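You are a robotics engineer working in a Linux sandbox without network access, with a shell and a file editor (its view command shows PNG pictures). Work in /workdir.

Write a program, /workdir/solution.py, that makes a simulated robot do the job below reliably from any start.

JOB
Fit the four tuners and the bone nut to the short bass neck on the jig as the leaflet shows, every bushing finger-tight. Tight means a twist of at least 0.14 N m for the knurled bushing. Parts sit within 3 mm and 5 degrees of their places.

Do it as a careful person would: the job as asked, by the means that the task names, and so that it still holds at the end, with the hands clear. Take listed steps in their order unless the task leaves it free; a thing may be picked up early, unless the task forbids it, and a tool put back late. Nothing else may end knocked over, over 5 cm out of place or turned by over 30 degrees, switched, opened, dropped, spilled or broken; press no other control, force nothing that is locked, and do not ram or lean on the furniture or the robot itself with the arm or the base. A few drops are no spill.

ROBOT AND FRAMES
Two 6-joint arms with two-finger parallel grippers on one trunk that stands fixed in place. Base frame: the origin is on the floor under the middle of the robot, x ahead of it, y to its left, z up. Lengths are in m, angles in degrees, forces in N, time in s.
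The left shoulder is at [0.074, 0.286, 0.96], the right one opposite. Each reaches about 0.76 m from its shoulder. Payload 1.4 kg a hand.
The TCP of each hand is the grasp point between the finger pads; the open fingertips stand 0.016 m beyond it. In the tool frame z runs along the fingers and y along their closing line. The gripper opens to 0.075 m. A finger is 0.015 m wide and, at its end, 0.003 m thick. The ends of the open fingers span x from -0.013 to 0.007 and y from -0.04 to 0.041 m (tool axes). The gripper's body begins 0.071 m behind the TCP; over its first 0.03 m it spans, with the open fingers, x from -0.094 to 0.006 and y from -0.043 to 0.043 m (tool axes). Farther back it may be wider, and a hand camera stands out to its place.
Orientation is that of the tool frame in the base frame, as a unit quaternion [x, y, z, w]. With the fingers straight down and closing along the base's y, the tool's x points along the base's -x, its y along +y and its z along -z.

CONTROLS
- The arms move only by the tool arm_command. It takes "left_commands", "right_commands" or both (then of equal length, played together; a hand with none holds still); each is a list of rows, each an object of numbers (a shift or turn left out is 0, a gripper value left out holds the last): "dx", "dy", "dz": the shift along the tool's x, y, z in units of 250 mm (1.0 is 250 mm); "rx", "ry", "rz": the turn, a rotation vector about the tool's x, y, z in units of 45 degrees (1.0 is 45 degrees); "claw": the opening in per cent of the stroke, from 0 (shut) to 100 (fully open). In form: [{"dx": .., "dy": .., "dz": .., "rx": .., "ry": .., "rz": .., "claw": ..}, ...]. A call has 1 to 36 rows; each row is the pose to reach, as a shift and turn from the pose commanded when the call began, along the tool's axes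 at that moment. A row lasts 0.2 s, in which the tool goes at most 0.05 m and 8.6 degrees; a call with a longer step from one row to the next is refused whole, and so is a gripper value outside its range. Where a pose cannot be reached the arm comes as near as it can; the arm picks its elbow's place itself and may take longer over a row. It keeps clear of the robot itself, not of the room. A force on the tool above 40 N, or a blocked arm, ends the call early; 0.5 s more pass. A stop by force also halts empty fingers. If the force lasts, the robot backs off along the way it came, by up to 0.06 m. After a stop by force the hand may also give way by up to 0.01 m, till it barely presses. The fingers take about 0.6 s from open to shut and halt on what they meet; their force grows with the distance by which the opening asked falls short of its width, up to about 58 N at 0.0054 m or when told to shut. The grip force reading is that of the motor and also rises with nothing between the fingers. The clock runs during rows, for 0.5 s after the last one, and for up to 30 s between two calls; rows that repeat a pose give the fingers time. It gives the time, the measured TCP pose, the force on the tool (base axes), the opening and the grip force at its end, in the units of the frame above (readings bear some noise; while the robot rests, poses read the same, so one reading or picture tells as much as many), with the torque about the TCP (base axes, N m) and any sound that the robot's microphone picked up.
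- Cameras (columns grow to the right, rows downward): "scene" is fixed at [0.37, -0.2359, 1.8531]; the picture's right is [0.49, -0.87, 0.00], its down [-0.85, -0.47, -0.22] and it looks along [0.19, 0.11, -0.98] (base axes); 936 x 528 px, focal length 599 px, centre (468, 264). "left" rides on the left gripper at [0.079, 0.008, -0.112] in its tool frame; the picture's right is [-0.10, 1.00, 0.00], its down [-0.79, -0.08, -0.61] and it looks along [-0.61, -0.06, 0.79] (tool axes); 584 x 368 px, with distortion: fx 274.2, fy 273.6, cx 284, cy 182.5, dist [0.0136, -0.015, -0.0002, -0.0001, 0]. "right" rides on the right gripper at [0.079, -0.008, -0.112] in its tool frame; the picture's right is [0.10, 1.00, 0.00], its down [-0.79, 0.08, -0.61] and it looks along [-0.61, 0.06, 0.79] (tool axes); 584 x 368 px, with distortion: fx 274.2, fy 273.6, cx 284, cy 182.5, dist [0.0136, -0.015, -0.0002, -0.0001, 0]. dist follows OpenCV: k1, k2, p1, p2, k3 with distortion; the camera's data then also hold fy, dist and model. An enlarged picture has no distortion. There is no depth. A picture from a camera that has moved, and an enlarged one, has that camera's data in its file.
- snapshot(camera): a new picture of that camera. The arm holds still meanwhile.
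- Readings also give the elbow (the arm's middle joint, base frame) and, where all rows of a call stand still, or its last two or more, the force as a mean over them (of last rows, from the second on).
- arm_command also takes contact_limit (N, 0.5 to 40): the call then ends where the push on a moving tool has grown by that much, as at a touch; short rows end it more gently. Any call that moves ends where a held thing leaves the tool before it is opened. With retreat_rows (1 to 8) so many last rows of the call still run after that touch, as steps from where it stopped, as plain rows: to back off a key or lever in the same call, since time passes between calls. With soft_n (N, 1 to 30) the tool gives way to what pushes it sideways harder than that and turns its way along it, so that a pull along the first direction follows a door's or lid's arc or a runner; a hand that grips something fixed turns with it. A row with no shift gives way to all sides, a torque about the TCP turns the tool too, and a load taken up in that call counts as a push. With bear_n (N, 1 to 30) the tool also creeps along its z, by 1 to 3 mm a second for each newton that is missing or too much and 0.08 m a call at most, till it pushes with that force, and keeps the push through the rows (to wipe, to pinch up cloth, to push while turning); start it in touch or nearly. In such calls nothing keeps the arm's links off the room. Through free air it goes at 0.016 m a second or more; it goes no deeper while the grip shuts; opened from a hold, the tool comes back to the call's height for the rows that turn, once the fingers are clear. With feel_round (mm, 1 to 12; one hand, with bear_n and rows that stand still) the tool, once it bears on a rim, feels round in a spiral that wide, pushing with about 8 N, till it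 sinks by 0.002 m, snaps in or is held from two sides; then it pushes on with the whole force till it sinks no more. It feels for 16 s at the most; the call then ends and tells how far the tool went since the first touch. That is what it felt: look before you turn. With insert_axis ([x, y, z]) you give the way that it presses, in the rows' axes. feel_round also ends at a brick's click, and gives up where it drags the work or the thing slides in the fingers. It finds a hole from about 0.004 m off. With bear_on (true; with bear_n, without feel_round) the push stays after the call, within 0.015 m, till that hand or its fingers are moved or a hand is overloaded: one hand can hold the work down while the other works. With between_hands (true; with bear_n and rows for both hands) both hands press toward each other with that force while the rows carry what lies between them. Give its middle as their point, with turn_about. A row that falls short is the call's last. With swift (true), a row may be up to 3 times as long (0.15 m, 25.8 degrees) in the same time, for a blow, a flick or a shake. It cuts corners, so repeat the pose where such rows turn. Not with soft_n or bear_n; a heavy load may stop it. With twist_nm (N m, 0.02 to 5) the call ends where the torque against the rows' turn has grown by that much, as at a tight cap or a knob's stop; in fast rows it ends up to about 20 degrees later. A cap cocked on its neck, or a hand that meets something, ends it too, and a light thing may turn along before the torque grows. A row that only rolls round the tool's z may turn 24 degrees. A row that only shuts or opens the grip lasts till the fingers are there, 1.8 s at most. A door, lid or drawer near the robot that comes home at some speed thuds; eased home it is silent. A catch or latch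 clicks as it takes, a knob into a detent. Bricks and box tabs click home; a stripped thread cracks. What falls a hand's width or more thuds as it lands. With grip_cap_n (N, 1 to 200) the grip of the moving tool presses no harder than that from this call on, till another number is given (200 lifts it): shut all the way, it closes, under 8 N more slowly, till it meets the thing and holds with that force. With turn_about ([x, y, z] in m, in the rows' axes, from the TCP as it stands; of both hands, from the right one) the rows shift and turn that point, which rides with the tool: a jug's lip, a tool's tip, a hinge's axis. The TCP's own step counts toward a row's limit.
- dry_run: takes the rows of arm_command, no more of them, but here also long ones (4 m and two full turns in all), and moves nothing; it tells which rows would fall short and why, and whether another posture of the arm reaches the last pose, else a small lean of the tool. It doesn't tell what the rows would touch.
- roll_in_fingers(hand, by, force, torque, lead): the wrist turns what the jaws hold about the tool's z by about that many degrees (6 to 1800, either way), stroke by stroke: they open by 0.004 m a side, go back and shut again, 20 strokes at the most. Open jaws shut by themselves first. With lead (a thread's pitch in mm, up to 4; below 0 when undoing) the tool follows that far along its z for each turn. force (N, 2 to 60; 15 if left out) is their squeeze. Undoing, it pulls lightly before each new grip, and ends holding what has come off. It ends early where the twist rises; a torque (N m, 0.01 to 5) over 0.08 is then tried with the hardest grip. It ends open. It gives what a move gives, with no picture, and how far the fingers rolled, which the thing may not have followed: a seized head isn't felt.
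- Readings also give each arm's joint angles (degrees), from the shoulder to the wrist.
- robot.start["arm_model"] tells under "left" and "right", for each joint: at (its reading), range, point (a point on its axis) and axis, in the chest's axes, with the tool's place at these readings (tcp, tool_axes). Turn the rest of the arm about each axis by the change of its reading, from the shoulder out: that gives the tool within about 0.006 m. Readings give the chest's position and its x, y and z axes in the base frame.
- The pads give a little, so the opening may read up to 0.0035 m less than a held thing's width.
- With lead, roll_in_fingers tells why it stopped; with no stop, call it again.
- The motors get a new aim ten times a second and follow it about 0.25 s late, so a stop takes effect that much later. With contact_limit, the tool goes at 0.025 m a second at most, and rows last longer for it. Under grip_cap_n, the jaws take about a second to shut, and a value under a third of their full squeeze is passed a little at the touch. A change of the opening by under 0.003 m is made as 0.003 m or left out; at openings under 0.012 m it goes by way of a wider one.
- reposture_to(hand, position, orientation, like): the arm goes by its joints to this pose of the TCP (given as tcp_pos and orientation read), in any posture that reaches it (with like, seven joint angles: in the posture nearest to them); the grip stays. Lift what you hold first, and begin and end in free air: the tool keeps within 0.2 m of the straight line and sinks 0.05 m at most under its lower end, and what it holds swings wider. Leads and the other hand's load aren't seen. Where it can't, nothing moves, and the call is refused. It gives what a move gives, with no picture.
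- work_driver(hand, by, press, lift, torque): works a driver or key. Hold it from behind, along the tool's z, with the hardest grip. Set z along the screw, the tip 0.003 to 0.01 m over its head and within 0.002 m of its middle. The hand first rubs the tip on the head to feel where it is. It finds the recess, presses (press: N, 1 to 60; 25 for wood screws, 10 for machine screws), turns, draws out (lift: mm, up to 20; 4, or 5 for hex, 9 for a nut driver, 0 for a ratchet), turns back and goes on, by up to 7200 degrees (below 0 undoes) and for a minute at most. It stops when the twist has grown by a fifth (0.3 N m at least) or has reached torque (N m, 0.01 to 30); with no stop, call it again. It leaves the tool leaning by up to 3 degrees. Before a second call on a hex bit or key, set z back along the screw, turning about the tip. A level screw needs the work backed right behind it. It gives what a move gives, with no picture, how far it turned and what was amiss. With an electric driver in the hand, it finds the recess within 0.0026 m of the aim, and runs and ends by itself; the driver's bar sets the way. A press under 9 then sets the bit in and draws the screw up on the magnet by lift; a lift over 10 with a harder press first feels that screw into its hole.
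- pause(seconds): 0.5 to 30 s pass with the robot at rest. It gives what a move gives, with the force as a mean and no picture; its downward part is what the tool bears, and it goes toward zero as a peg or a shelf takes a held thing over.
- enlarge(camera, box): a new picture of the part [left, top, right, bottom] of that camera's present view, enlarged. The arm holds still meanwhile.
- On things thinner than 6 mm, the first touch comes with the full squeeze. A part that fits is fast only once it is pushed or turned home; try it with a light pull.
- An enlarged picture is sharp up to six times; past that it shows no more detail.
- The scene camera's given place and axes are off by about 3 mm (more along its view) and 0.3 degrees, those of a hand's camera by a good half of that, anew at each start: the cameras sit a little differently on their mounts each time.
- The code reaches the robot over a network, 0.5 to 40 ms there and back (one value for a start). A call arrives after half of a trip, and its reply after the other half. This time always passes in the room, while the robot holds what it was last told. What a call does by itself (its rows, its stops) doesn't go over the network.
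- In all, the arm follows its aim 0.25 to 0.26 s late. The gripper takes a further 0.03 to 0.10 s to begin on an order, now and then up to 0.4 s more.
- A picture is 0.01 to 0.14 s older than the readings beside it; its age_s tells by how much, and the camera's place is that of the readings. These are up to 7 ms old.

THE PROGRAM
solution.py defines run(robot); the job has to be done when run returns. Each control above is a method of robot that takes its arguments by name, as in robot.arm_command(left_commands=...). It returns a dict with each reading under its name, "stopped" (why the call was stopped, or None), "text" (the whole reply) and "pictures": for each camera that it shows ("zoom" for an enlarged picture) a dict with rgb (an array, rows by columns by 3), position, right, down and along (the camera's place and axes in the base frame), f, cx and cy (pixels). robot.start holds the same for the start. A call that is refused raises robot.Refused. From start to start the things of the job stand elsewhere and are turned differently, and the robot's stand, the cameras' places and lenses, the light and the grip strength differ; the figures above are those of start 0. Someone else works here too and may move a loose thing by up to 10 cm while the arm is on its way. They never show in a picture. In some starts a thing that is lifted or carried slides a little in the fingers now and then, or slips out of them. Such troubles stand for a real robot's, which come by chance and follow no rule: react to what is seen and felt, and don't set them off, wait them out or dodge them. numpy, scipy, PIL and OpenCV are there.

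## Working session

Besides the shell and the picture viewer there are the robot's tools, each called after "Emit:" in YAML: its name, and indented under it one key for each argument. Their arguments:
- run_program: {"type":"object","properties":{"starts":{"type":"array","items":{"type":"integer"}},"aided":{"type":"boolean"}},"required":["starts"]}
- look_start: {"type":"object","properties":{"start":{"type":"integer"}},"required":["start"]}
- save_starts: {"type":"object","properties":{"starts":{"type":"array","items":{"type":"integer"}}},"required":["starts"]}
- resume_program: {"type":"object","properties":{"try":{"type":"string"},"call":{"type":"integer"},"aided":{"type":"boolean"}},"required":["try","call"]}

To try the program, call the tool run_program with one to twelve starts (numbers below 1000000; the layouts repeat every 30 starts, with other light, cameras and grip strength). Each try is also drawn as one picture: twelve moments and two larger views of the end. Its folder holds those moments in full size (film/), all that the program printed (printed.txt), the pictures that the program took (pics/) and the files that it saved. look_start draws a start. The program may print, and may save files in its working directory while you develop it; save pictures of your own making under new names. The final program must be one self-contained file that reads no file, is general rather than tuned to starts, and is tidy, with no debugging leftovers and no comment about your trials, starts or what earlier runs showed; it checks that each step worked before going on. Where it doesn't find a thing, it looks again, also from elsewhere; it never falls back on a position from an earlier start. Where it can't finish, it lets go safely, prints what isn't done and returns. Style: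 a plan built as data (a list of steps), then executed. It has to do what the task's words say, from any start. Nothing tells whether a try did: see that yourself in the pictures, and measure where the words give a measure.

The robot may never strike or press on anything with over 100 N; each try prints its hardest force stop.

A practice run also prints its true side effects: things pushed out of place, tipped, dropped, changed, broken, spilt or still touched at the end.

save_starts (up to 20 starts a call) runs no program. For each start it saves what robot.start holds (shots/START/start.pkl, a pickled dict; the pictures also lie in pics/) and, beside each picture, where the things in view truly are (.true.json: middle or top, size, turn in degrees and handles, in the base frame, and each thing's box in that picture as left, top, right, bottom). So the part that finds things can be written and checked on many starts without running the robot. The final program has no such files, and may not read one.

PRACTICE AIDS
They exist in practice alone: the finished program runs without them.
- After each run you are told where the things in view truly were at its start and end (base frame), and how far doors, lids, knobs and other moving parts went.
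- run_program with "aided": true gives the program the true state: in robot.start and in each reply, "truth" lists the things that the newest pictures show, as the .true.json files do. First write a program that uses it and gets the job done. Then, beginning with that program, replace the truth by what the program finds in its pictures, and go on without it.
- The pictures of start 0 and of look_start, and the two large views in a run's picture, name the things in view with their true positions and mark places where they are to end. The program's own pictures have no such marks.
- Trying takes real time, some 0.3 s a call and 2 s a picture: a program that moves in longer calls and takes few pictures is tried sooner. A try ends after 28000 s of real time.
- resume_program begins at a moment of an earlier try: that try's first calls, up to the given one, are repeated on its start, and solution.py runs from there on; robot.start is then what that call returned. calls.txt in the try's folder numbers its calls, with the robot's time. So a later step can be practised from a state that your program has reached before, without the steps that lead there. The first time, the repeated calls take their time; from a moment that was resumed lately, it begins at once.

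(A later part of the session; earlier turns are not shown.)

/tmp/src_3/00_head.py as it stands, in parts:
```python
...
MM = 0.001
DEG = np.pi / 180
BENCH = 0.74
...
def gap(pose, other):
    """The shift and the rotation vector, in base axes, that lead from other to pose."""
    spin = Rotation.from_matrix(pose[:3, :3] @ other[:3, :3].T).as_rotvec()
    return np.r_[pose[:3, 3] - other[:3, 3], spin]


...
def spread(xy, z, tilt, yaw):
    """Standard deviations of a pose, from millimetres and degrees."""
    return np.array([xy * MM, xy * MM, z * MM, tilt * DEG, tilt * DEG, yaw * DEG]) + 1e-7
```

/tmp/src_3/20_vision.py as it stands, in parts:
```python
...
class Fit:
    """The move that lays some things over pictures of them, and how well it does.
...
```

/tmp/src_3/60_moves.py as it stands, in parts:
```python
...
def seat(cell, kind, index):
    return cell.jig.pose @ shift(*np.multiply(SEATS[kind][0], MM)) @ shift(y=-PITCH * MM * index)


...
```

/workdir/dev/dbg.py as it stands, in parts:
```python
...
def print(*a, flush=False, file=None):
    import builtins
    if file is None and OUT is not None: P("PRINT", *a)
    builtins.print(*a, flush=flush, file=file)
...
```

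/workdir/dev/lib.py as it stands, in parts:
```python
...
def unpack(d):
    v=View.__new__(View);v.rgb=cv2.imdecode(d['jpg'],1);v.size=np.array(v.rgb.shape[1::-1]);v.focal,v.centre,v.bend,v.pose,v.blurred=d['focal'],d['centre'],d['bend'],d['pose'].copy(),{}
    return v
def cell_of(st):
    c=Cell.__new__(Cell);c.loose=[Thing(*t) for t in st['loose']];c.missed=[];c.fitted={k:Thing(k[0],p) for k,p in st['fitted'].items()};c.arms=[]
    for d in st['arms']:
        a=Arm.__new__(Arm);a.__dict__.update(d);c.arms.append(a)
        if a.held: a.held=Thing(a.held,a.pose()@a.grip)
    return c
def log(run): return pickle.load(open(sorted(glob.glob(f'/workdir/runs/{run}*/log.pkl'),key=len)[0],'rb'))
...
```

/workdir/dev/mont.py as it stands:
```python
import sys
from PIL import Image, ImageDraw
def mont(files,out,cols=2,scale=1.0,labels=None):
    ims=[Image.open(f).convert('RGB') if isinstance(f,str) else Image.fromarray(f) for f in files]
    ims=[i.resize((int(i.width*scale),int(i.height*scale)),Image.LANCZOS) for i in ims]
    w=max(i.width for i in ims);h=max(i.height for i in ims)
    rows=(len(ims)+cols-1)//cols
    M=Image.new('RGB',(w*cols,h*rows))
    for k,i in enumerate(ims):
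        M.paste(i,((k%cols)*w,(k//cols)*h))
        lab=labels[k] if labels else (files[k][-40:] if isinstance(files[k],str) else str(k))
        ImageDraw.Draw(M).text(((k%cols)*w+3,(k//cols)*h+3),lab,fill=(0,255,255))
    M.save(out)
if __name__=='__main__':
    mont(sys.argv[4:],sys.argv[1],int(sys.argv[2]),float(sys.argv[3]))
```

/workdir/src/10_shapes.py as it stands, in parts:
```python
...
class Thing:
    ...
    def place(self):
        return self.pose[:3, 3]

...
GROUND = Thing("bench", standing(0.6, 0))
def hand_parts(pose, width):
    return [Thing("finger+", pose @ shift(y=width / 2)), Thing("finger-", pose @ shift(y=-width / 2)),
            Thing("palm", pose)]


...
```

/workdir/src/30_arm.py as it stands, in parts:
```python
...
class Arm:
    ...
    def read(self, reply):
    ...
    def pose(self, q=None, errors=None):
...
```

```bash
cd /workdir; sed -n '/STEP the nut/,$p' runs/042_start17/log.txt | cut -c1-190 | head -130; ls runs/042_start17; cat runs/042_start17/printed.txt | tail -30
```

```text
[447 664s] STEP the nut in its slot
[447 664s] LEG nut right 522,-83 y44 l36 -> 443,150 y-0 l36 w 4.8 tilt 0 stage cost 4.7 cpu 0.2
[449 671s] look r [-1.1  1.2 -0.7 -0.2  0.   0.2] q 0.79 n 633 cpu 0.4 el 94/96 c -8
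[449 671s]  refit nut [ 0.7 -0.   0.  -0.   0.   0.9] q 0.65 n 51 at [-185.9 -450.5    0. ]
[450 672s]  settle [ 3.2  0.3  4.2  0.5 -0.5  0.8] -> [0.2 0.1 2.4 0.1 0.3 0.1] 1 steps 
[452 674s] look r [ 0.9 -1.9 -0.5  0.1  0.   0.1] q 0.72 n 631 cpu 0.3 el 94/96 c -8
[452 674s]  refit nut [0. 0. 0. 0. 0. 0.] q 0.19 n 42 at [-185.9 -450.5    0. ]
[454 676s]  settle [-0.3  2.  -2.2 -0.1  0.4  0. ] -> [-1.  -0.5 -0.8 -0.5 -0.1 -0. ] 2 steps 
[455 679s]  fingers 0.0 -> 3.8  29 N
[458 684s] look r [-1.5  0.2  1.6  0.2 -0.1  0.1] q 0.71 n 497 cpu 0.4 el 40/42 c -8
[458 684s]  refit nut [0. 0. 0. 0. 0. 0.] q 0.15 n 31 at [-267.1 -216.7   18.2]
[458 684s]  refit nut [0. 0. 0. 0. 0. 0.] q 0.17 n 31 at [-267.1 -216.7   18.2]
[460 687s]  settle [ 5.9  1.2 -3.2  0.2 -1.2 -0.9] -> [ 0.2 -0.9  1.4 -0.4  0.1 -0.2] 2 steps 
[461 689s]  press [ -2.9  -4.  -13.7  -1.1   0.9  -0. ] of 13.6 F [-1.0, -2.4, 1.2] part [446.8 150.4  -0.2]
[463 691s]  fingers 19.8 -> 19.8  0 N
[465 694s] LEG nut left 441,150 y0 l44 -> 695,191 y-0 l44 w 4.8 tilt 0.0 last cost 0.9 cpu 0.1
[468 708s] look l [-0.3 -2.4 -0.  -0.  -0.  -0.1] q 0.77 n 739 cpu 0.4 el 132/133 c -0
[468 708s]  refit nut [ 0.   0.5  0.  -0.  -0.  -0.7] q 0.67 n 49 at [-265.5 -219.9    0. ]
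[468 708s]  settle [ 2.3  1.1  2.9 -0.3 -0.6 -0.7]
[470 710s] look l [-0.3  0.7  0.1 -0.  -0.   0.1] q 0.73 n 732 cpu 0.4 el 132/133 c -0
[470 710s]  refit nut [-0.1 -0.5 -0.  -0.  -0.   0. ] q 0.34 n 38 at [-265.5 -220.4    0. ]
[472 713s]  settle [ 2.9  1.2 -2.9 -0.3 -0.4 -0.5] -> [ 0.6  0.5  0.4 -0.2 -0.  -0.2] 2 steps 
[473 716s]  fingers 0.0 -> 3.8  30 N
[476 720s] look l [ 1.   1.9  0.6 -0.1 -0.1  0.2] q 0.81 n 455 cpu 0.5 el 51/52 c 0
[476 720s]  refit nut [0. 0. 0. 0. 0. 0.] q 0.21 n 28 at [ -11.1 -176.4   77.7]
[476 720s]  refit nut [0. 0. 0. 0. 0. 0.] q 0.20 n 27 at [ -11.1 -176.4   77.7]
[480 725s]  settle [  5.6  -4.6 -18.7  -0.1  -1.2  -0.6] -> [-0.  -0.1 -0.4  0.5  0.2  0.3] 4 steps 
[481 725s] look l [-0.3  0.4 -0.7 -0.   0.  -0. ] q 0.83 n 480 cpu 0.5 el 51/51 c 0
[481 725s]  refit nut [-0.  -0.  -0.5 -0.  -0.2  0. ] q 0.40 n 28 at [  -9.6 -179.8   58.2]
[483 728s]  settle [ 0.1 -0.5  0.8  0.6  0.4  0.4] -> [ 0.1 -0.4  0.9  0.8  0.4  0.1] 2 steps 
[484 728s] look l [-0.2  0.1 -0.2 -0.   0.  -0. ] q 0.83 n 475 cpu 0.4 el 51/51 c 0
[484 728s]  refit nut [-0.  -0.  -0.1 -0.  -0.   0. ] q 0.40 n 28 at [  -9.9 -179.7   57.8]
[484 728s]  settle [ 0.2 -0.5  1.2  0.8  0.5  0.1]
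[485 730s]  press [-1.6 -0.4 -6.2  0.1  0.5 -0.1] of 9.8 F [0.1, 0.6, 2.1] part [700.7 190.5  51.6]
[486 730s] look l [ 0.3  0.3  0.6 -0.   0.   0. ] q 0.84 n 490 cpu 0.4 el 51/52 c 0
[486 730s]  refit nut [-0.   0.1 -0.   0.2  0.  -0. ] q 0.62 n 28 at [ -11.3 -179.7   52.1]
[488 732s] look l [ 0.2 -0.1  0.5 -0.  -0.  -0. ] q 0.82 n 500 cpu 0.2 el 51/52 c 0
[488 732s]  refit nut [-0.   0.1  0.   0.1  0.   0. ] q 0.63 n 28 at [ -10.8 -179.2   52.1]
[490 734s] look l [-0.3  0.2 -0.9 -0.   0.  -0. ] q 0.84 n 492 cpu 0.2 el 51/52 c 0
[490 734s]  refit nut [-0.   0.  -0.   0.1 -0.   0. ] q 0.57 n 27 at [ -12.6 -179.2   56.5]
[492 736s]  settle [ 2.6 -0.3  2.5  0.4 -0.1  0.2] -> [ 0.2  0.4 -0.4  0.4  0.5  0.3] 2 steps 
[493 736s] look l [ 0.2  0.1  0.6 -0.  -0.   0. ] q 0.83 n 482 cpu 0.2 el 51/52 c 0
[493 736s]  refit nut [-0.  -0.1  0.  -0.  -0.   0. ] q 0.33 n 27 at [  -9.3 -179.9   60. ]
[493 736s]  settle [ 0.1  0.3 -1.   0.5  0.5  0.3]
[494 739s]  press [-1.1  0.4 -7.6  0.1  0.5  0. ] of 12.0 F [-3.7, 0.8, 2.5] part [701.7 191.1  52.4]
[495 739s] look l [ 0.1  0.   0.1  0.  -0.   0. ] q 0.82 n 493 cpu 0.3 el 51/52 c 0
[495 739s]  refit nut [-0.   0.1  0.   0.1  0.  -0. ] q 0.65 n 27 at [ -10.4 -179.5   52.5]
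[497 740s] look l [ 0.1  0.1  0.3 -0.  -0.   0. ] q 0.83 n 496 cpu 0.2 el 51/52 c 0
[497 740s]  refit nut [-0.   0.   0.   0.1  0.  -0. ] q 0.65 n 27 at [ -10.2 -179.5   52.3]
[499 742s] look l [-0.4  0.1 -0.8  0.   0.  -0. ] q 0.83 n 490 cpu 0.2 el 51/51 c 0
[499 742s]  refit nut [-0.   0.  -0.   0.1  0.   0. ] q 0.66 n 27 at [ -12.2 -179.2   54.7]
[500 743s]  settle [ 1.8 -1.6  4.3  0.1  0.   0.3] -> [-0.1 -0.4 -0.5  1.   0.4 -0.6] 1 steps 
[501 743s] look l [-0.2 -0.1 -0.2  0.   0.  -0. ] q 0.82 n 469 cpu 0.2 el 51/51 c 0
[501 743s]  refit nut [-0.  -0.1  0.  -0.1 -0.  -0. ] q 0.32 n 28 at [  -9.3 -180.8   59.3]
[501 743s]  settle [-0.  -0.2 -0.3  1.1  0.4 -0.6]
[502 746s]  press [-2.3  0.8 -7.7  0.2  0.7  0. ] of 11.3 F [-3.6, 2.3, 2.4] part [700.4 190.7  51.5]
[503 746s] look l [ 0.3 -0.3  0.5 -0.  -0.  -0. ] q 0.82 n 495 cpu 0.2 el 52/52 c 1
[503 746s]  refit nut [-0.  -0.   0.1 -0.   0.  -0. ] q 0.42 n 28 at [ -11.5 -180.3   52.1]
[505 747s] look l [ 0.1 -0.1  0.4 -0.  -0.  -0. ] q 0.84 n 488 cpu 0.3 el 52/52 c 1
[505 747s]  refit nut [-0. -0.  0. -0.  0. -0.] q 0.41 n 28 at [ -10.3 -180.7   52.2]
[507 749s] look l [-0.2 -0.2 -0.6 -0.   0.   0. ] q 0.82 n 459 cpu 0.2 el 52/52 c 1
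[507 749s]  refit nut [0. 0. 0. 0. 0. 0.] q 0.25 n 28 at [  -7.9 -181.    66.1]
[507 749s]  refit nut [0. 0. 0. 0. 0. 0.] q 0.34 n 33 at [  -7.9 -181.    66.1]
[510 752s]  settle [ 0.1  0.7 -7.1  1.2  0.4 -0.6] -> [ 0.3 -0.1  0.2  0.7  0.5 -0.1] 3 steps 
[511 752s] look l [-0.  -0.1  0.2  0.   0.  -0. ] q 0.82 n 471 cpu 0.3 el 52/52 c 1
[511 752s]  refit nut [-0.  0. -0. -0. -0.  0.] q 0.34 n 28 at [  -9.7 -180.    59. ]
[511 752s]  settle [ 0.4  0.   0.   0.7  0.5 -0.1]
[512 755s]  press [-3.  -0.1 -6.8  0.1  0.7 -0.1] of 11.0 F [-1.6, 0.5, 2.4] part [699.3 190.6  52.1]
[513 755s] look l [ 0.1  0.2  0.3  0.  -0.   0. ] q 0.83 n 501 cpu 0.4 el 53/53 c 1
[513 755s]  refit nut [-0.   0.1 -0.   0.2  0.   0. ] q 0.61 n 28 at [ -12.9 -179.7   52.4]
[515 756s] look l [ 0.1 -0.   0.4  0.  -0.   0. ] q 0.83 n 491 cpu 0.2 el 53/53 c 1
[515 756s]  refit nut [-0.   0.1  0.   0.1  0.  -0. ] q 0.65 n 27 at [ -11.6 -179.6   52.2]
[517 758s] look l [-0.3  0.2 -0.8  0.   0.  -0. ] q 0.83 n 481 cpu 0.3 el 53/53 c 1
[517 758s]  refit nut [-0.  -0.1 -0.  -0.   0.   0. ] q 0.45 n 28 at [ -12.4 -179.8   57.4]
[519 761s]  settle [ 2.7 -0.7  1.6  0.4  0.2 -0. ] -> [-0.9 -0.1 -0.5  0.6  1.  -0.1] 2 steps 
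[520 761s] look l [ 0.1  0.   0.2 -0.   0.  -0. ] q 0.82 n 457 cpu 0.3 el 53/53 c 1
[520 761s]  refit nut [-0.  -0.1  0.  -0.1  0.  -0. ] q 0.30 n 28 at [  -8.2 -180.6   59.8]
[520 761s]  settle [-0.9 -0.1 -0.8  0.7  1.  -0.1]
[521 763s]  press [-2.5  0.1 -7.2  0.1  0.7 -0. ] of 11.8 F [-0.7, 0.0, 2.7] part [701.3 190.2  52.5]
[522 763s] look l [ 0.1  0.2  0.1  0.  -0.   0. ] q 0.83 n 486 cpu 0.4 el 53/53 c 1
[522 763s]  refit nut [-0. -0.  0. -0.  0.  0.] q 0.46 n 28 at [ -10.9 -180.2   52.6]
[524 765s] look l [ 0.1 -0.2  0.3  0.  -0.  -0. ] q 0.84 n 487 cpu 0.2 el 53/53 c 1
[524 765s]  refit nut [-0.   0.1 -0.   0.1  0.  -0. ] q 0.64 n 28 at [ -10.1 -179.7   52.1]
[526 766s] look l [-0.3 -0.3 -0.7 -0.   0.  -0. ] q 0.82 n 462 cpu 0.2 el 54/54 c 1
[526 766s]  refit nut [-0. -0.  0. -0.  0.  0.] q 0.30 n 28 at [  -9.7 -180.4   62.9]
[527 768s]  settle [ 1.2  1.2 -3.9  0.6  0.8 -0.1] -> [ 0.9  0.2 -1.   0.4  1.2  0.1] 1 steps 
[528 768s] look l [-0.  -0.3  0.1  0.   0.  -0. ] q 0.81 n 474 cpu 0.2 el 54/54 c 1
[528 768s]  refit nut [ 0.  0.  0. -0.  0. -0.] q 0.36 n 27 at [ -10.  -179.5   60.1]
[528 768s]  settle [ 0.9  0.4 -1.1  0.4  1.1  0.1]
[529 770s]  press [-2.9 -0.  -8.   0.1  0.7 -0.1] of 12.1 F [-3.4, 0.5, 2.4] part [699.1 191.2  52. ]
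[530 770s] look l [ 0.2  0.1  0.4  0.  -0.   0. ] q 0.84 n 502 cpu 0.2 el 55/55 c 1
[530 770s]  refit nut [-0.   0.1  0.   0.1  0.  -0. ] q 0.64 n 27 at [ -13.  -179.3   52.4]
[532 772s] look l [ 0.2  0.1  0.5  0.  -0.   0. ] q 0.84 n 479 cpu 0.3 el 55/54 c 1
[532 772s]  refit nut [-0.  -0.   0.   0.1  0.  -0. ] q 0.62 n 27 at [  -9.9 -179.8   52.5]
[534 773s] look l [-0.4  0.1 -0.7 -0.   0.   0. ] q 0.81 n 455 cpu 0.2 el 55/54 c 1
[534 773s]  refit nut [0. 0. 0. 0. 0. 0.] q 0.25 n 27 at [  -8.8 -180.    63.4]
[534 773s]  refit nut [0. 0. 0. 0. 0. 0.] q 0.35 n 29 at [  -8.8 -180.    63.4]
[539 779s]  settle [ 0.4 -1.8 -4.4  0.2  1.3  0.2] -> [ 0.3 -0.2  0.1  0.5  0.9  0.1] 5 steps 
[540 779s] look l [-0.1  0.3 -0.2 -0.   0.   0. ] q 0.82 n 471 cpu 0.2 el 53/53 c 1
[540 779s]  refit nut [-0.  -0.1  0.1 -0.1  0.  -0. ] q 0.36 n 29 at [  -9.8 -181.2   58.8]
[540 779s]  settle [ 0.4 -0.4  0.2  0.6  0.9  0.1]
[541 782s]  press [-1.4  0.5 -6.7  0.1  0.6  0. ] of 10.8 F [-3.0, 1.5, 2.7] part [700.9 190.   52. ]
[542 782s] look l [ 0.2 -0.   0.3 -0.  -0.   0. ] q 0.83 n 484 cpu 0.3 el 54/53 c 1
[542 782s]  refit nut [-0.  -0.  -0.  -0.1  0.  -0. ] q 0.41 n 29 at [ -11.2 -180.7   52.4]
[544 783s] look l [ 0.3 -0.1  0.5 -0.  -0.   0. ] q 0.83 n 484 cpu 0.3 el 53/53 c 1
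[544 783s]  refit nut [-0. -0. -0. -0.  0. -0.] q 0.40 n 28 at [  -9.6 -180.9   52.3]
[545 785s] PRINT the nut in its slot: the nut does not go into its place
[547 788s] look l [-0.6 -1.6 -0.   0.1  0.   0. ] q 0.77 n 739 cpu 0.4 el 133/133 c 1
[547 788s]  refit nut [0. 0. 0. 0. 0. 0.] q 0.24 n 28 at [-266.2 -219.5   18.2]
[547 788s]  refit nut [0. 0. 0. 0. 0. 0.] q 0.26 n 27 at [-266.2 -219.5   18.2]
[548 790s]  settle [ 8.9 -5.1 -3.2 -1.4 -2.3  0.2] -> [ 0.5 -0.7 -1.6 -0.2 -0.2  0. ] 1 steps 
[549 792s]  press [ -6.6   3.2 -15.8   1.    2.   -0.1] of 16.6 F [-0.9, 0.5, 2.5] part [446.4 150.8   0.6]
[551 794s]  fingers 19.8 -> 19.8  0 N
[555 804s]  accept nut [-3.6 -2.7 -0.   0.   0.   0. ] False
[555 804s] ABOVE nut False q 0.51 n 83
[564 804s] SURVEY [('nut', 1), ('rest', 1)]
[564 804s] LEG nut left 691,188 y0 l44 -> 695,191 y-0 l44 w 4.8 tilt 0.0 last cost 0.9 cpu 0.1
[566 812s] look l [ 0.1 -1.9 -1.3 -0.  -0.1 -0.1] q 0.70 n 467 cpu 0.4 el 54/54 c 1
[566 812s]  refit nut [-0.   2.6 -0.  -0.   0.  -0.4] q 0.60 n 34 at [ -15.6 -180.1   48. ]
[567 813s]  settle [ 2.6  5.   4.7 -0.2 -0.5 -0. ] -> [-0.4 -0.4 -4.9  0.2  0.3 -0. ] 1 steps 
[569 815s] look l [-0.1  1.3  0.4 -0.1  0.  -0. ] q 0.80 n 544 cpu 0.5 el 54/54 c 1
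[569 815s]  refit nut [-0.2  0.5 -0.  -0.  -0.  -0.4] q 0.49 n 32 at [ -15.8 -179.6   48. ]
[570 817s]  settle [ 1.6 -1.7 -1.7  0.2 -0.1 -0.4] -> [-1.1 -0.2  0.1  0.4  0.9  0.1] 1 steps 
[571 819s]  fingers 0.0 -> 0.0  40 N
[571 819s] PRINT the nut in its slot: the fingers missed the nut
[573 822s]  fingers 12.0 -> 12.0  0 N
[577 831s]  accept nut [-3.6 -3.  -0.  -0.  -0.   0.9] False
[577 831s] ABOVE nut False q 0.57 n 83
[586 831s] SURVEY [('nut', 1), ('rest', 1)]
[586 831s] LEG nut left 688,188 y1 l64 -> 692,191 y-0 l64 w 4.8 tilt 0.0 last cost 2.6 cpu 0.1
calls.txt
film
film.png
log.pkl
log.txt
pics
printed.txt
sends.pkl
solution.py
tuner 2 in its pocket: the tuner is not where it was
the nut in its slot: the nut does not go into its place
the nut in its slot: the fingers missed the nut
the nut in its slot: the fingers missed the nut
the nut in its slot: the fingers missed the nut
the nut in its slot: the fingers missed the nut
the nut in its slot: the fingers missed the nut
```

```bash
cd /workdir; for s in 75 97 135 18; do echo == $s; sed -n '/STEP the nut/,$p' runs/042_start$s/log.txt | cut -c1-170 | grep -E "press|accept|ABOVE|PRINT|LEG|fingers|refit nut" | head -50; done
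```

```text
== 75
[395 588s] LEG nut right 561,-112 y69 l16 -> 440,0 y-0 l16 w 4.8 tilt 0 stage cost 4.1 cpu 0.2
[397 596s]  refit nut [ 2.3  0.2  0.   0.   0.  -0.4] q 0.87 n 52 at [-146.5 -527.1    0. ]
[399 598s]  refit nut [-0.1  0.1  0.   0.   0.   0.6] q 0.58 n 55 at [-146.6 -527.     0. ]
[405 606s]  fingers 0.0 -> 4.0  30 N
[408 611s]  refit nut [ 0.1  0.3  0.5  0.1  0.1 -0. ] q 0.74 n 33 at [-268.6 -412.7   24.2]
[410 615s]  press [ -3.3  -3.5 -12.2  -0.9   1.1  -0.1] of 14.9 F [-0.6, -0.5, 0.8] part [442.5   0.2   2.6]
[412 617s]  fingers 20.0 -> 20.0  0 N
[414 620s] LEG nut left 437,0 y0 l40 -> 690,237 y0 l40 w 4.8 tilt 0.0 last cost 0.8 cpu 0.1
[417 633s]  refit nut [ 0.  -0.2  0.  -0.  -0.  -0.5] q 0.81 n 48 at [-266.7 -414.8    0. ]
[419 636s]  refit nut [-0.1 -0.2 -0.  -0.  -0.   0.2] q 0.74 n 39 at [-266.8 -415.     0. ]
[422 641s]  fingers 0.0 -> 4.0  31 N
[425 646s]  refit nut [0. 0. 0. 0. 0. 0.] q 0.27 n 28 at [ -12.8 -172.5   81.4]
[425 646s]  refit nut [0. 0. 0. 0. 0. 0.] q 0.31 n 29 at [ -12.8 -172.5   81.4]
[429 650s]  refit nut [-0.  -0.2 -0.4 -0.1 -0.1  0. ] q 0.43 n 29 at [  -9.8 -181.    57.5]
[432 653s]  refit nut [-0.  -0.1 -0.1 -0.  -0.  -0. ] q 0.40 n 30 at [  -9.9 -180.1   57.4]
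[433 655s]  press [-3.7  0.7 -9.7  0.1  0.9  0. ] of 9.4 F [-4.3, 0.3, 1.5] part [693.2 237.9  47.7]
[434 655s]  refit nut [-0.  0.  0.  0.  0. -0.] q 0.77 n 26 at [ -13.8 -179.6   47.7]
[436 658s]  fingers 18.0 -> 18.0  0 N
[439 666s]  accept nut [-3.   0.1 -0.  -0.   0.   0.4] False
[439 666s] ABOVE nut False q 0.87 n 83
[439 666s] PRINT the nut in its slot: the nut does not sit in its place
[440 666s]  accept nut [-3.   0.1 -0.  -0.   0.   0.4] False
[440 666s] ABOVE nut False q 0.87 n 83
[449 666s] LEG nut left 687,237 y1 l40 -> 690,237 y0 l40 w 4.8 tilt 0.0 last cost 0.8 cpu 0.1
[451 674s]  refit nut [ 0.1  0.   0.  -0.  -0.  -0.4] q 0.87 n 40 at [ -14.9 -179.9   48. ]
[453 676s]  refit nut [ 0.1 -0.   0.  -0.   0.  -0.3] q 0.80 n 36 at [ -14.8 -179.9   48. ]
[463 686s]  refit nut [ 0.1  0.4  0.  -0.   0.  -0.3] q 0.73 n 37 at [ -14.7 -179.5   48. ]
[467 692s]  press [ -2.8   0.  -10.3   0.1   0.8  -0. ] of 9.9 F [-3.0, 1.0, 2.0] part None
[468 695s]  fingers 0.0 -> 4.0  31 N
[471 698s]  refit nut [0. 0. 0. 0. 0. 0.] q 0.26 n 27 at [ -11.6 -179.    78.2]
[471 698s]  refit nut [0. 0. 0. 0. 0. 0.] q 0.35 n 29 at [ -11.6 -179.    78.2]
[476 703s]  refit nut [-0.  -0.2 -0.3 -0.1 -0.   0. ] q 0.51 n 28 at [  -9.5 -180.8   58.3]
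[480 707s]  refit nut [-0.  -0.1 -0.2 -0.  -0.1  0. ] q 0.53 n 28 at [  -9.9 -179.8   57.5]
[481 710s]  press [-1.7  0.7 -5.5  0.   0.5  0. ] of 9.5 F [-1.7, 0.5, 3.0] part [695.3 238.2  51.9]
[482 710s]  refit nut [-0.  -0.  -0.4  0.1 -0.1 -0. ] q 0.77 n 28 at [ -11.4 -179.2   52.4]
[484 711s]  refit nut [-0.   0.  -0.1  0.1 -0.   0. ] q 0.77 n 27 at [ -10.8 -179.2   52.3]
[486 713s]  refit nut [-0.  -0.  -0.   0.1 -0.   0. ] q 0.79 n 28 at [ -11.9 -179.2   53.8]
[492 720s]  refit nut [ 0.  -0.1  0.1 -0.  -0.1  0. ] q 0.45 n 28 at [  -8.2 -180.3   59.5]
[494 721s]  refit nut [ 0.  -0.  -0.   0.  -0.1  0. ] q 0.54 n 28 at [ -10.4 -179.8   58.4]
[495 724s]  press [-2.2  0.8 -7.1  0.1  0.7  0.1] of 10.4 F [-5.5, 0.2, 1.4] part [694.2 238.2  51.2]
[496 724s]  refit nut [-0.   0.  -0.   0.1 -0.  -0. ] q 0.76 n 28 at [ -12.4 -179.1   52.1]
[498 726s]  refit nut [-0.   0.  -0.   0.1  0.   0. ] q 0.79 n 28 at [ -11.5 -179.2   52.3]
[500 728s]  refit nut [ 0.   0.   0.   0.1 -0.  -0. ] q 0.77 n 27 at [ -13.7 -178.8   58.4]
[503 730s]  refit nut [ 0.  -0.   0.1 -0.  -0.1  0. ] q 0.53 n 27 at [  -8.8 -181.5   59. ]
[511 739s]  refit nut [ 0. -0. -0. -0. -0.  0.] q 0.48 n 27 at [  -8.5 -180.7   60.5]
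[512 741s]  press [-1.9  0.3 -8.4  0.1  0.6  0. ] of 12.5 F [0.4, -0.8, 0.9] part [696.5 236.8  52.1]
[513 741s]  refit nut [-0.   0.  -0.1  0.  -0.   0. ] q 0.60 n 27 at [ -10.4 -180.3   52.6]
[515 743s]  refit nut [ 0. -0.  0.  0.  0. -0.] q 0.74 n 19 at [ -11.3 -180.2   47.4]
[517 746s]  fingers 18.0 -> 18.0  0 N
[520 754s]  accept nut [-0.1  0.  -0.  -0.   0.   0.5] True
== 97
[505 706s] LEG nut left 425,61 y-111 l20 -> 601,191 y0 l20 w 4.8 tilt 0.0 last cost 0.7 cpu 0.1
[507 714s]  refit nut [ 0.7  0.  -0.  -0.   0.  -0.3] q 0.69 n 36 at [-190.7 -311.4   -0. ]
[509 716s]  refit nut [ 0.1  0.2 -0.  -0.  -0.  -0.3] q 0.70 n 53 at [-190.6 -311.1   -0. ]
[511 720s]  fingers 0.0 -> 4.0  31 N
[514 725s]  refit nut [-0.   0.1  0.   0.   0.  -0. ] q 0.62 n 34 at [  -8.6 -177.3   79.6]
[519 730s]  refit nut [-0.  -0.   0.   0.1  0.  -0. ] q 0.51 n 34 at [  -9.2 -180.    59. ]
[520 733s]  press [-2.   0.1 -7.1  0.1  0.7 -0. ] of 11.0 F [-2.0, -0.2, 2.7] part [603.2 191.6  51.9]
[521 733s]  refit nut [ 0.   0.   0.1  0.   0.  -0. ] q 0.71 n 34 at [ -11.4 -179.5   52.3]
[523 735s]  refit nut [0.  0.  0.1 0.  0.  0. ] q 0.70 n 34 at [ -11.3 -179.2   52.1]
[525 737s]  refit nut [-0.  -0.   0.   0.1  0.  -0. ] q 0.71 n 34 at [ -10.8 -179.1   63.4]
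[530 742s]  refit nut [-0.   0.   0.   0.1  0.   0. ] q 0.62 n 34 at [  -9.8 -179.7   58.6]
[531 744s]  press [-2.1 -0.1 -6.7  0.2  0.6 -0.1] of 10.6 F [-4.2, 0.3, 3.5] part [602.5 191.7  51.9]
[532 744s]  refit nut [-0.  -0.   0.1  0.   0.   0. ] q 0.73 n 34 at [ -11.9 -179.6   52.4]
[534 746s]  refit nut [ 0.  -0.   0.1 -0.   0.   0. ] q 0.68 n 34 at [ -11.7 -179.2   52.4]
[536 747s]  refit nut [-0.   0.   0.1  0.1  0.  -0. ] q 0.70 n 34 at [ -12.7 -178.8   59.6]
[541 752s]  refit nut [-0. -0.  0.  0.  0.  0.] q 0.51 n 34 at [  -8.9 -181.2   57.6]
[542 755s]  press [-1.   0.3 -5.5  0.1  0.5  0. ] of 9.6 F [-4.4, 0.1, 2.1] part [604.6 190.6  52.1]
[543 755s]  refit nut [ 0.  -0.   0.1  0.   0.   0. ] q 0.53 n 34 at [  -9.8 -180.8   52.6]
[545 756s]  refit nut [ 0.   0.   0.1  0.   0.  -0. ] q 0.54 n 34 at [  -9.6 -180.9   52.6]
[547 758s]  refit nut [-0.   0.   0.   0.1  0.   0. ] q 0.53 n 34 at [ -12.3 -180.3   55.9]
[552 763s]  refit nut [ 0.   0.   0.1  0.1  0.  -0. ] q 0.50 n 34 at [  -8.5 -180.2   59. ]
[553 766s]  press [-2.1  0.5 -9.2  0.2  0.9 -0. ] of 11.0 F [-0.4, -1.1, 0.6] part [603.8 191.8  49.8]
[554 766s]  refit nut [0.  0.  0.1 0.  0.  0. ] q 0.73 n 34 at [ -10.7 -179.7   50.3]
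[556 767s]  refit nut [-0.   0.1 -0.1  0.1 -0.   0. ] q 0.67 n 27 at [ -11.5 -179.4   47.6]
[558 770s]  fingers 18.0 -> 17.8  0 N
[561 777s]  accept nut [ 4.   0.3  0.   0.  -0.   0.6] False
[561 777s] ABOVE nut False q 0.95 n 83
[561 777s] PRINT the nut in its slot: the nut does not sit in its place
[562 777s]  accept nut [ 4.   0.3  0.   0.  -0.   0.6] False
[562 777s] ABOVE nut False q 0.96 n 83
[571 777s] LEG nut left 605,192 y1 l20 -> 601,191 y0 l20 w 4.8 tilt 0.0 last cost 0.4 cpu 0.1
[573 786s]  refit nut [-0.1 -0.3  0.  -0.  -0.  -0.1] q 0.88 n 49 at [  -8.1 -180.    48. ]
[577 791s]  refit nut [-0.1 -0.4  0.  -0.  -0.   0.2] q 0.55 n 44 at [  -8.3 -180.4   48. ]
[587 802s]  refit nut [ 0.7 -0.1  0.  -0.   0.  -0. ] q 0.68 n 52 at [  -7.6 -180.5   48. ]
[594 811s]  press [-2.4  0.5 -7.   0.2  0.8 -0. ] of 8.9 F [-2.3, -0.5, 0.4] part None
[596 815s]  fingers 0.0 -> 4.0  32 N
[599 818s]  refit nut [-0.1  0.1 -0.4  0.  -0.   0. ] q 0.69 n 33 at [  -7.1 -180.9   84.4]
[605 824s]  refit nut [-0.  -0.1 -0.   0.   0.  -0. ] q 0.53 n 34 at [ -10.3 -180.6   59.2]
[606 827s]  press [ -2.6   0.3 -11.2   0.2   1.1  -0. ] of 11.2 F [-0.4, -0.3, 2.7] part [601.4 191.2  48. ]
[607 827s]  refit nut [-0.1 -0.1 -0.2 -0.  -0.  -0. ] q 0.64 n 32 at [ -13.2 -180.2   47.9]
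[609 830s]  fingers 18.0 -> 17.8  0 N
[612 837s]  accept nut [-1.7  0.2 -0.   0.  -0.   0.8] True
[612 837s] ABOVE nut True q 0.95 n 85
== 135
[466 684s] LEG nut right 557,-112 y68 l16 -> 441,40 y-0 l16 w 4.8 tilt 0 stage cost 4.2 cpu 0.2
[468 690s]  refit nut [-2.7  0.2 -0.   0.   0.  -0. ] q 0.81 n 55 at [-153.5 -525.7   -0. ]
[471 694s]  refit nut [-0.7 -0.3 -0.   0.  -0.   0.1] q 0.56 n 56 at [-154.2 -526.    -0. ]
[473 698s]  fingers 0.0 -> 4.2  31 N
[476 703s]  refit nut [-0.   0.3  0.1  0.1 -0.1 -0. ] q 0.73 n 34 at [-268.1 -372.3   19.9]
[478 707s]  press [ -5.1  -4.4 -19.3  -1.4   1.6   0. ] of 17.8 F [-3.6, -3.4, 1.0] part [441.7  41.2  -1.5]
[480 710s]  fingers 20.2 -> 19.9  0 N
[482 713s] LEG nut left 436,41 y0 l40 -> 690,236 y0 l40 w 4.8 tilt 0.0 last cost 0.8 cpu 0.1
[485 726s]  refit nut [ 0.6  0.4  0.  -0.   0.  -0.3] q 0.74 n 49 at [-265.6 -373.1   -0. ]
[488 729s]  refit nut [ 0.1 -0.6  0.   0.  -0.   0.3] q 0.63 n 40 at [-265.5 -373.7   -0. ]
[490 734s]  fingers 0.0 -> 3.8  31 N
[493 739s]  refit nut [0. 0. 0. 0. 0. 0.] q 0.18 n 28 at [ -10.3 -179.3   81.4]
[493 739s]  refit nut [0. 0. 0. 0. 0. 0.] q 0.18 n 28 at [ -10.3 -179.3   81.4]
[496 742s]  refit nut [-0.   0.1 -0.4  0.1 -0.1 -0. ] q 0.34 n 28 at [  -8.5 -180.    60.4]
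[497 744s]  press [-1.4 -0.4 -7.5  0.1  0.6 -0.1] of 12.4 F [-4.1, -0.1, 1.7] part [697.2 235.2  52.8]
[498 744s]  refit nut [ 0.   0.  -0.1  0.  -0.   0. ] q 0.57 n 28 at [  -9.9 -180.    52.9]
[500 746s]  refit nut [ 0. -0. -0.  0. -0. -0.] q 0.68 n 29 at [  -9.5 -180.    50.1]
[502 749s]  fingers 18.0 -> 17.8  0 N
[505 757s]  accept nut [ 5.3  0.1  0.   0.  -0.   0.3] False
[505 757s] ABOVE nut False q 0.93 n 68
[505 757s] PRINT the nut in its slot: the nut does not sit in its place
[506 757s]  accept nut [ 5.3  0.1  0.   0.  -0.   0.3] False
[506 757s] ABOVE nut False q 0.93 n 68
[515 757s] LEG nut left 695,236 y0 l44 -> 690,236 y0 l44 w 4.8 tilt 0.0 last cost 0.9 cpu 0.1
[517 766s]  refit nut [-0.1  0.2 -0.   0.  -0.   0.4] q 0.58 n 38 at [  -6.8 -179.7   48. ]
[520 769s]  refit nut [0. 0. 0. 0. 0. 0.] q 0.29 n 33 at [  -6.8 -179.7   48. ]
[530 780s]  refit nut [-0.1 -0.5 -0.   0.  -0.   0.2] q 0.34 n 30 at [  -7.  -180.2   48. ]
[534 786s]  press [-1.5  0.3 -5.5  0.1  0.6  0. ] of 9.9 F [-2.8, 0.3, 0.6] part None
[536 790s]  fingers 0.0 -> 3.8  31 N
[539 793s]  refit nut [0. 0. 0. 0. 0. 0.] q 0.16 n 25 at [  -8.7 -180.5   78.9]
[539 793s]  refit nut [0. 0. 0. 0. 0. 0.] q 0.21 n 28 at [  -8.7 -180.5   78.9]
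[544 798s]  refit nut [-0.   0.2 -0.3  0.1 -0.  -0. ] q 0.50 n 25 at [  -9.7 -179.6   55.7]
[545 801s]  press [ 0.9 -0.  -2.9 -0.  -0.   0. ] of 7.7 F [-3.2, 0.4, 1.6] part [698.5 236.   52.8]
[546 801s]  refit nut [-0.   0.1 -0.1  0.2 -0.   0. ] q 0.59 n 26 at [  -8.6 -179.5   53.3]
[548 803s]  refit nut [-0.   0.1 -0.1  0.1 -0.   0. ] q 0.61 n 26 at [  -8.4 -179.4   53.1]
[550 805s]  refit nut [0. 0. 0. 0. 0. 0.] q 0.29 n 26 at [  -8.9 -179.3   63.1]
[550 805s]  refit nut [0. 0. 0. 0. 0. 0.] q 0.36 n 29 at [  -8.9 -179.3   63.1]
[555 810s]  refit nut [-0.   0.1 -0.2  0.1 -0.1  0. ] q 0.51 n 26 at [ -10.  -178.9   59.5]
[562 818s]  refit nut [-0.  -0.1 -0.3 -0.  -0.1  0. ] q 0.60 n 26 at [ -10.  -179.3   55.5]
[563 820s]  press [-0.5  0.7 -3.5  0.   0.2  0.1] of 7.5 F [-2.8, 0.0, 1.0] part [696.7 237.1  52. ]
[564 820s]  refit nut [-0.  -0.1 -0.3 -0.  -0.1 -0. ] q 0.55 n 25 at [ -10.3 -178.8   52.3]
[566 822s]  refit nut [-0.  -0.  -0.1  0.  -0.   0. ] q 0.61 n 28 at [  -9.5 -179.2   52.3]
[568 824s]  refit nut [-0.  -0.  -0.1  0.  -0.  -0. ] q 0.56 n 28 at [ -10.9 -178.7   55.6]
[570 826s]  refit nut [0. 0. 0. 0. 0. 0.] q 0.28 n 28 at [ -10.5 -181.    56.9]
[570 826s]  refit nut [0. 0. 0. 0. 0. 0.] q 0.28 n 28 at [ -10.5 -181.    56.9]
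[571 829s]  press [-1.   0.  -5.2  0.   0.4 -0. ] of 8.9 F [-4.2, -0.5, 1.4] part [695.6 234.7  51.6]
[572 829s]  refit nut [-0.  -0.2 -0.  -0.1 -0.   0. ] q 0.38 n 27 at [ -11.4 -181.1   52.2]
[574 830s]  refit nut [ 0. -0.  0.  0.  0.  0.] q 0.36 n 27 at [ -10.1 -181.3   52.2]
[576 832s]  refit nut [0. 0. 0. 0. 0. 0.] q 0.22 n 28 at [  -8.3 -181.6   63.6]
[576 832s]  refit nut [0. 0. 0. 0. 0. 0.] q 0.23 n 28 at [  -8.3 -181.6   63.6]
== 18
[506 777s] LEG nut right 676,-330 y39 l52 -> 439,30 y-0 l52 w 4.8 tilt 0 stage cost 5.0 cpu 0.2
[508 783s]  refit nut [-0.3 -0.6 -0.   0.  -0.   0. ] q 0.62 n 46 at [ -28.4 -635.6    0. ]
[511 787s]  refit nut [-0.   0.1  0.   0.  -0.  -0.3] q 0.49 n 26 at [ -28.4 -635.5    0. ]
[514 792s]  fingers 0.0 -> 3.9  29 N
[517 798s]  refit nut [-0.  -0.   0.2 -0.   0.   0. ] q 0.62 n 21 at [-266.7 -277.9   17.1]
[520 803s]  press [ -4.1  -4.9 -15.2  -1.4   1.2   0.1] of 16.3 F [-1.8, -0.9, 2.8] part [446.2  30.6   1. ]
[522 805s]  fingers 19.9 -> 19.9  0 N
[524 808s] LEG nut left 440,31 y-0 l48 -> 692,129 y-0 l48 w 4.8 tilt 0.0 last cost 1.0 cpu 0.1
[527 823s]  refit nut [ 0.1 -0.3  0.  -0.  -0.  -0.5] q 0.52 n 46 at [-263.9 -279.5    0. ]
[529 825s]  refit nut [ 0.1 -0.7  0.   0.   0.   0.4] q 0.51 n 32 at [-263.8 -280.2    0. ]
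[531 829s]  fingers 0.0 -> 3.9  29 N
[534 834s]  refit nut [-0.   0.   0.2  0.   0.1 -0. ] q 0.32 n 25 at [ -11.8 -181.6   79. ]
[537 837s]  refit nut [ 0.   0.1  0.1  0.1 -0.  -0. ] q 0.38 n 25 at [  -9.7 -180.1   58.7]
[538 840s]  press [-1.2  0.6 -6.4  0.2  0.5  0. ] of 10.7 F [-3.2, 1.2, 3.4] part [699.5 130.   52.2]
[539 840s]  refit nut [ 0.   0.2  0.1  0.1 -0.1  0. ] q 0.72 n 25 at [ -10.5 -179.2   52.8]
[541 842s]  refit nut [ 0.  -0.1  0.1 -0.1 -0.  -0. ] q 0.73 n 23 at [ -10.3 -179.3   47.9]
[543 845s]  fingers 18.0 -> 17.9  0 N
[546 853s]  accept nut [ 4.7  0.3  0.  -0.   0.  -0.5] False
[546 853s] ABOVE nut False q 0.87 n 76
[546 853s] PRINT the nut in its slot: the nut does not sit in its place
[547 853s]  accept nut [ 4.6  0.3  0.  -0.   0.  -0.5] False
[547 853s] ABOVE nut False q 0.87 n 76
[556 853s] LEG nut left 697,130 y-1 l48 -> 692,129 y-0 l48 w 4.8 tilt 0.0 last cost 1.0 cpu 0.1
[558 862s]  refit nut [-0.  -0.1  0.  -0.  -0.   0.2] q 0.87 n 38 at [  -7.4 -179.8   48. ]
[560 864s]  refit nut [ 0.1 -0.   0.  -0.  -0.  -0.2] q 0.56 n 30 at [  -7.4 -179.8   48. ]
[565 872s]  fingers 0.0 -> 3.9  29 N
[568 875s]  refit nut [ 0.  -0.1 -0.  -0.1 -0.1  0. ] q 0.36 n 25 at [  -8.1 -180.    87.2]
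[572 878s]  refit nut [ 0.   0.1 -0.   0.  -0.   0. ] q 0.42 n 25 at [  -8.6 -180.3   59.3]
[573 881s]  press [ -2.3   0.  -10.9   0.3   0.9  -0.1] of 11.3 F [-1.2, 1.8, 2.0] part [699.3 129.3  48.3]
[574 881s]  refit nut [ 0.   0.1 -0.   0.  -0.1  0. ] q 0.78 n 23 at [ -10.7 -179.8   48.4]
[576 884s]  fingers 18.0 -> 17.9  0 N
[579 892s]  accept nut [ 1.4  0.6  0.  -0.   0.  -0.1] True
[579 892s] ABOVE nut True q 0.89 n 75
```

```bash
cd /workdir/dev; cat > t100.py <<'E'
from lib import *
def six(g): return np.r_[g[:3] / MM, g[3:] / DEG]
for s in sys.argv[1:]:
    L=log(s); txt=open(glob.glob(f'/workdir/runs/{s}*/log.txt')[0]).read().split('\n')
    presses={int(l[1:].split()[0])+1 for l in txt if ' press ' in l and 'None' not in l}
    print(s)
    for e in L:
        if e['tag']!='look' or e['n'] not in presses: continue
        c=cell_of(e.get('after',e['state'])); a=[a for a in c.arms if a.name==e['arm']][0]
        if not a.held or a.held.kind!='nut' or a.held.place[2]<BENCH+0.04: continue
        v=unpack(e['view']); v.pose=a.pose()@a.mount
        neck=c.fitted['neck',0]; hand=hand_parts(a.pose(),a.width)
        slot=seat(c,'nut',0)
        oth=[t for t in c.things if t is not neck]+hand+[a.held,GROUND]
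        f=Fit([v],[neck],oth,slot[:3,3],spread(3,0.5,0.3,1.5),(4,3,1.5))
        oth=[t for t in c.things if t is not c.jig]+hand+[a.held,GROUND]
        g=Fit([v],[c.jig],oth,slot[:3,3],spread(3,0.5,0.3,1.5),(4,3,1.5))
        sd=np.sqrt(np.diag(np.linalg.inv(f.information+np.diag(spread(3,0.5,0.3,1.5)**-2))))
        print(e['n'],'neck',six(gap(f.move@slot,slot)),'q%.2f'%f.quality,'sd',six(sd)[[0,1,5]],'jig',six(gap(g.move@slot,slot))[[0,1,5]],'nut-slot',six(gap(a.held.pose,f.move@slot)))
E
python t100.py 042_start17 042_start75 042_start97 042_start135 042_start18 042_start32 042_start46 042_start76
```

```text
042_start17
486 neck [-0.9  -0.46 -0.11  0.06  0.02 -0.05] q0.88 sd [1.01 0.49 0.54] jig [-0.86  0.    0.05] nut-slot [ 1.58  0.76  4.25 -0.72 -0.42 -0.13]
495 neck [-0.24 -0.19 -0.03  0.03  0.01  0.01] q0.88 sd [1.02 0.41 0.54] jig [-0.4  -0.    0.12] nut-slot [ 1.8   0.73  4.52 -0.4  -0.54 -0.27]
503 neck [-0.88  0.04 -0.09  0.04  0.04 -0.07] q0.89 sd [1.   0.48 0.53] jig [-0.6 -0.  -0. ] nut-slot [ 1.35 -0.3   4.15 -1.12 -0.33  0.67]
513 neck [-0.35 -0.37 -0.09  0.03  0.03  0.05] q0.89 sd [1.04 0.48 0.56] jig [-0.46 -0.    0.07] nut-slot [-0.58  0.63  4.46 -0.52 -0.35  0.  ]
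522 neck [-0.18 -0.36 -0.03  0.03  0.02  0.02] q0.89 sd [1.05 0.45 0.56] jig [-0.33 -0.    0.02] nut-slot [ 1.3   0.14  4.62 -0.71 -0.94  0.08]
530 neck [-0.6  -0.21 -0.1   0.01  0.04 -0.03] q0.90 sd [1.08 0.41 0.56] jig [-0.6  -0.16  0.05] nut-slot [-0.36  0.96  4.53 -0.29 -1.07 -0.14]
542 neck [-0.58 -0.13 -0.09  0.02  0.05 -0.04] q0.89 sd [1.03 0.46 0.55] jig [-0.62 -0.02  0.09] nut-slot [ 1.39 -0.58  4.47 -0.7  -0.89 -0.06]
042_start75
434 neck [-0.23  0.61  0.01  0.02  0.03  0.01] q0.76 sd [0.94 0.44 0.51] jig [ 0.03 -0.02  0.21] nut-slot [-1.58 -0.24 -0.28 -1.43 -0.09 -0.16]
482 neck [-1.15  0.24 -0.11  0.03  0.07 -0.02] q0.76 sd [0.9  0.48 0.48] jig [-0.82 -0.01  0.17] nut-slot [ 1.73  0.58  4.48 -0.64 -0.49  0.67]
496 neck [-1.33  0.4  -0.12  0.02  0.08 -0.1 ] q0.77 sd [0.88 0.41 0.47] jig [-0.98 -0.01  0.2 ] nut-slot [ 0.9   0.48  4.17 -0.04 -0.17 -0.22]
513 neck [-0.83  0.08 -0.05  0.01  0.07 -0.03] q0.76 sd [0.91 0.4  0.48] jig [-0.58 -0.01  0.14] nut-slot [ 2.46 -0.36  4.65 -0.72 -1.48  0.1 ]
042_start97
521 neck [-0.36 -0.46 -0.08  0.04  0.04 -0.1 ] q0.77 sd [0.45 0.34 0.25] jig [-0.14 -0.08 -0.01] nut-slot [   0.91    1.      4.42   -0.77   -0.85 -179.95]
532 neck [-0.55 -0.29 -0.1   0.03  0.07 -0.07] q0.78 sd [0.45 0.34 0.25] jig [-0.34  0.    0.01] nut-slot [  0.64   0.72   4.53   0.66   0.99 179.57]
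543 neck [-0.56 -0.36 -0.11  0.03  0.08 -0.06] q0.74 sd [0.45 0.41 0.25] jig [-0.37  0.02  0.01] nut-slot [   2.74   -0.47    4.73    0.33   -1.83 -179.39]
554 neck [-0.43  0.01 -0.11  0.03  0.07 -0.02] q0.77 sd [0.45 0.35 0.25] jig [-0.22  0.02  0.03] nut-slot [   1.73    0.28    2.39   -0.51   -1.16 -179.76]
607 neck [-0.17 -0.4  -0.07  0.01  0.05 -0.01] q0.77 sd [0.49 0.44 0.27] jig [-0.19 -0.08 -0.  ] nut-slot [-1.08  0.2   0.01  0.04  0.34  0.47]
042_start135
498 neck [-0.47 -0.25 -0.07  0.04  0.06  0.11] q0.76 sd [0.88 0.47 0.49] jig [-0.43 -0.    0.12] nut-slot [ 2.58  0.25  4.95 -0.29 -0.28  0.05]
546 neck [-0.89  0.13 -0.15  0.03  0.07  0.11] q0.78 sd [0.99 0.46 0.54] jig [-0.71 -0.01  0.11] nut-slot [ 4.33  0.42  5.41  0.53 -0.5  -0.12]
564 neck [-1.04  0.35 -0.15  0.05  0.08  0.08] q0.77 sd [0.96 0.54 0.52] jig [-0.79 -0.01  0.16] nut-slot [ 2.74  0.89  4.47  0.64 -0.08  0.12]
572 neck [-1.11  0.16 -0.16  0.04  0.1  -0.01] q0.77 sd [0.96 0.45 0.52] jig [-0.88 -0.    0.1 ] nut-slot [ 1.76 -1.25  4.38  0.12  0.22 -0.05]
582 neck [-0.6   0.17 -0.09  0.03  0.07  0.1 ] q0.76 sd [0.98 0.53 0.54] jig [-0.58 -0.    0.18] nut-slot [1.67 0.95 4.51 0.71 0.19 0.27]
596 neck [-0.83  0.22 -0.14  0.06  0.07  0.19] q0.77 sd [1.05 0.5  0.57] jig [-0.77 -0.01  0.22] nut-slot [ 0.07  0.26 -0.46  0.61  0.87 -0.14]
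042_start18
539 neck [-0.39  0.11 -0.19  0.06  0.04  0.42] q0.85 sd [1.24 0.43 0.63] jig [-0.91 -0.19 -0.08] nut-slot [ 1.88  0.68  4.95  1.27 -0.37 -0.58]
574 neck [-0.04 -0.23 -0.06  0.08  0.    0.38] q0.84 sd [1.39 0.47 0.7 ] jig [-0.69 -0.22 -0.09] nut-slot [ 1.3   0.46  0.5  -0.84 -0.24  0.08]
042_start32
599 neck [0.38 0.36 0.03 0.02 0.01 0.22] q0.66 sd [0.62 0.39 0.34] jig [ 0.03 -0.01  0.03] nut-slot [  1.82   0.58   4.05  -0.84   1.55 179.88]
609 neck [-0.26  0.16 -0.1   0.04  0.02  0.13] q0.65 sd [0.64 0.36 0.35] jig [-0.45 -0.   -0.01] nut-slot [  1.32   0.04   0.82   0.36   0.72 179.32]
042_start46
452 neck [-0.2   0.05 -0.03  0.05  0.05  0.14] q0.78 sd [0.64 0.39 0.36] jig [-0.07 -0.02  0.01] nut-slot [ 0.39 -0.44  1.   -0.11 -1.16 -0.3 ]
042_start76
522 neck [-0.23  0.23 -0.03  0.04  0.04 -0.01] q0.78 sd [0.59 0.4  0.33] jig [-0.16 -0.    0.25] nut-slot [ 1.9  -0.94  6.31 -0.88 -1.8  -0.33]
533 neck [-0.22  0.65 -0.02  0.03  0.03 -0.05] q0.79 sd [0.61 0.42 0.33] jig [-0.14  0.    0.19] nut-slot [ 0.27  0.09  0.89 -0.48 -0.55  0.04]
```

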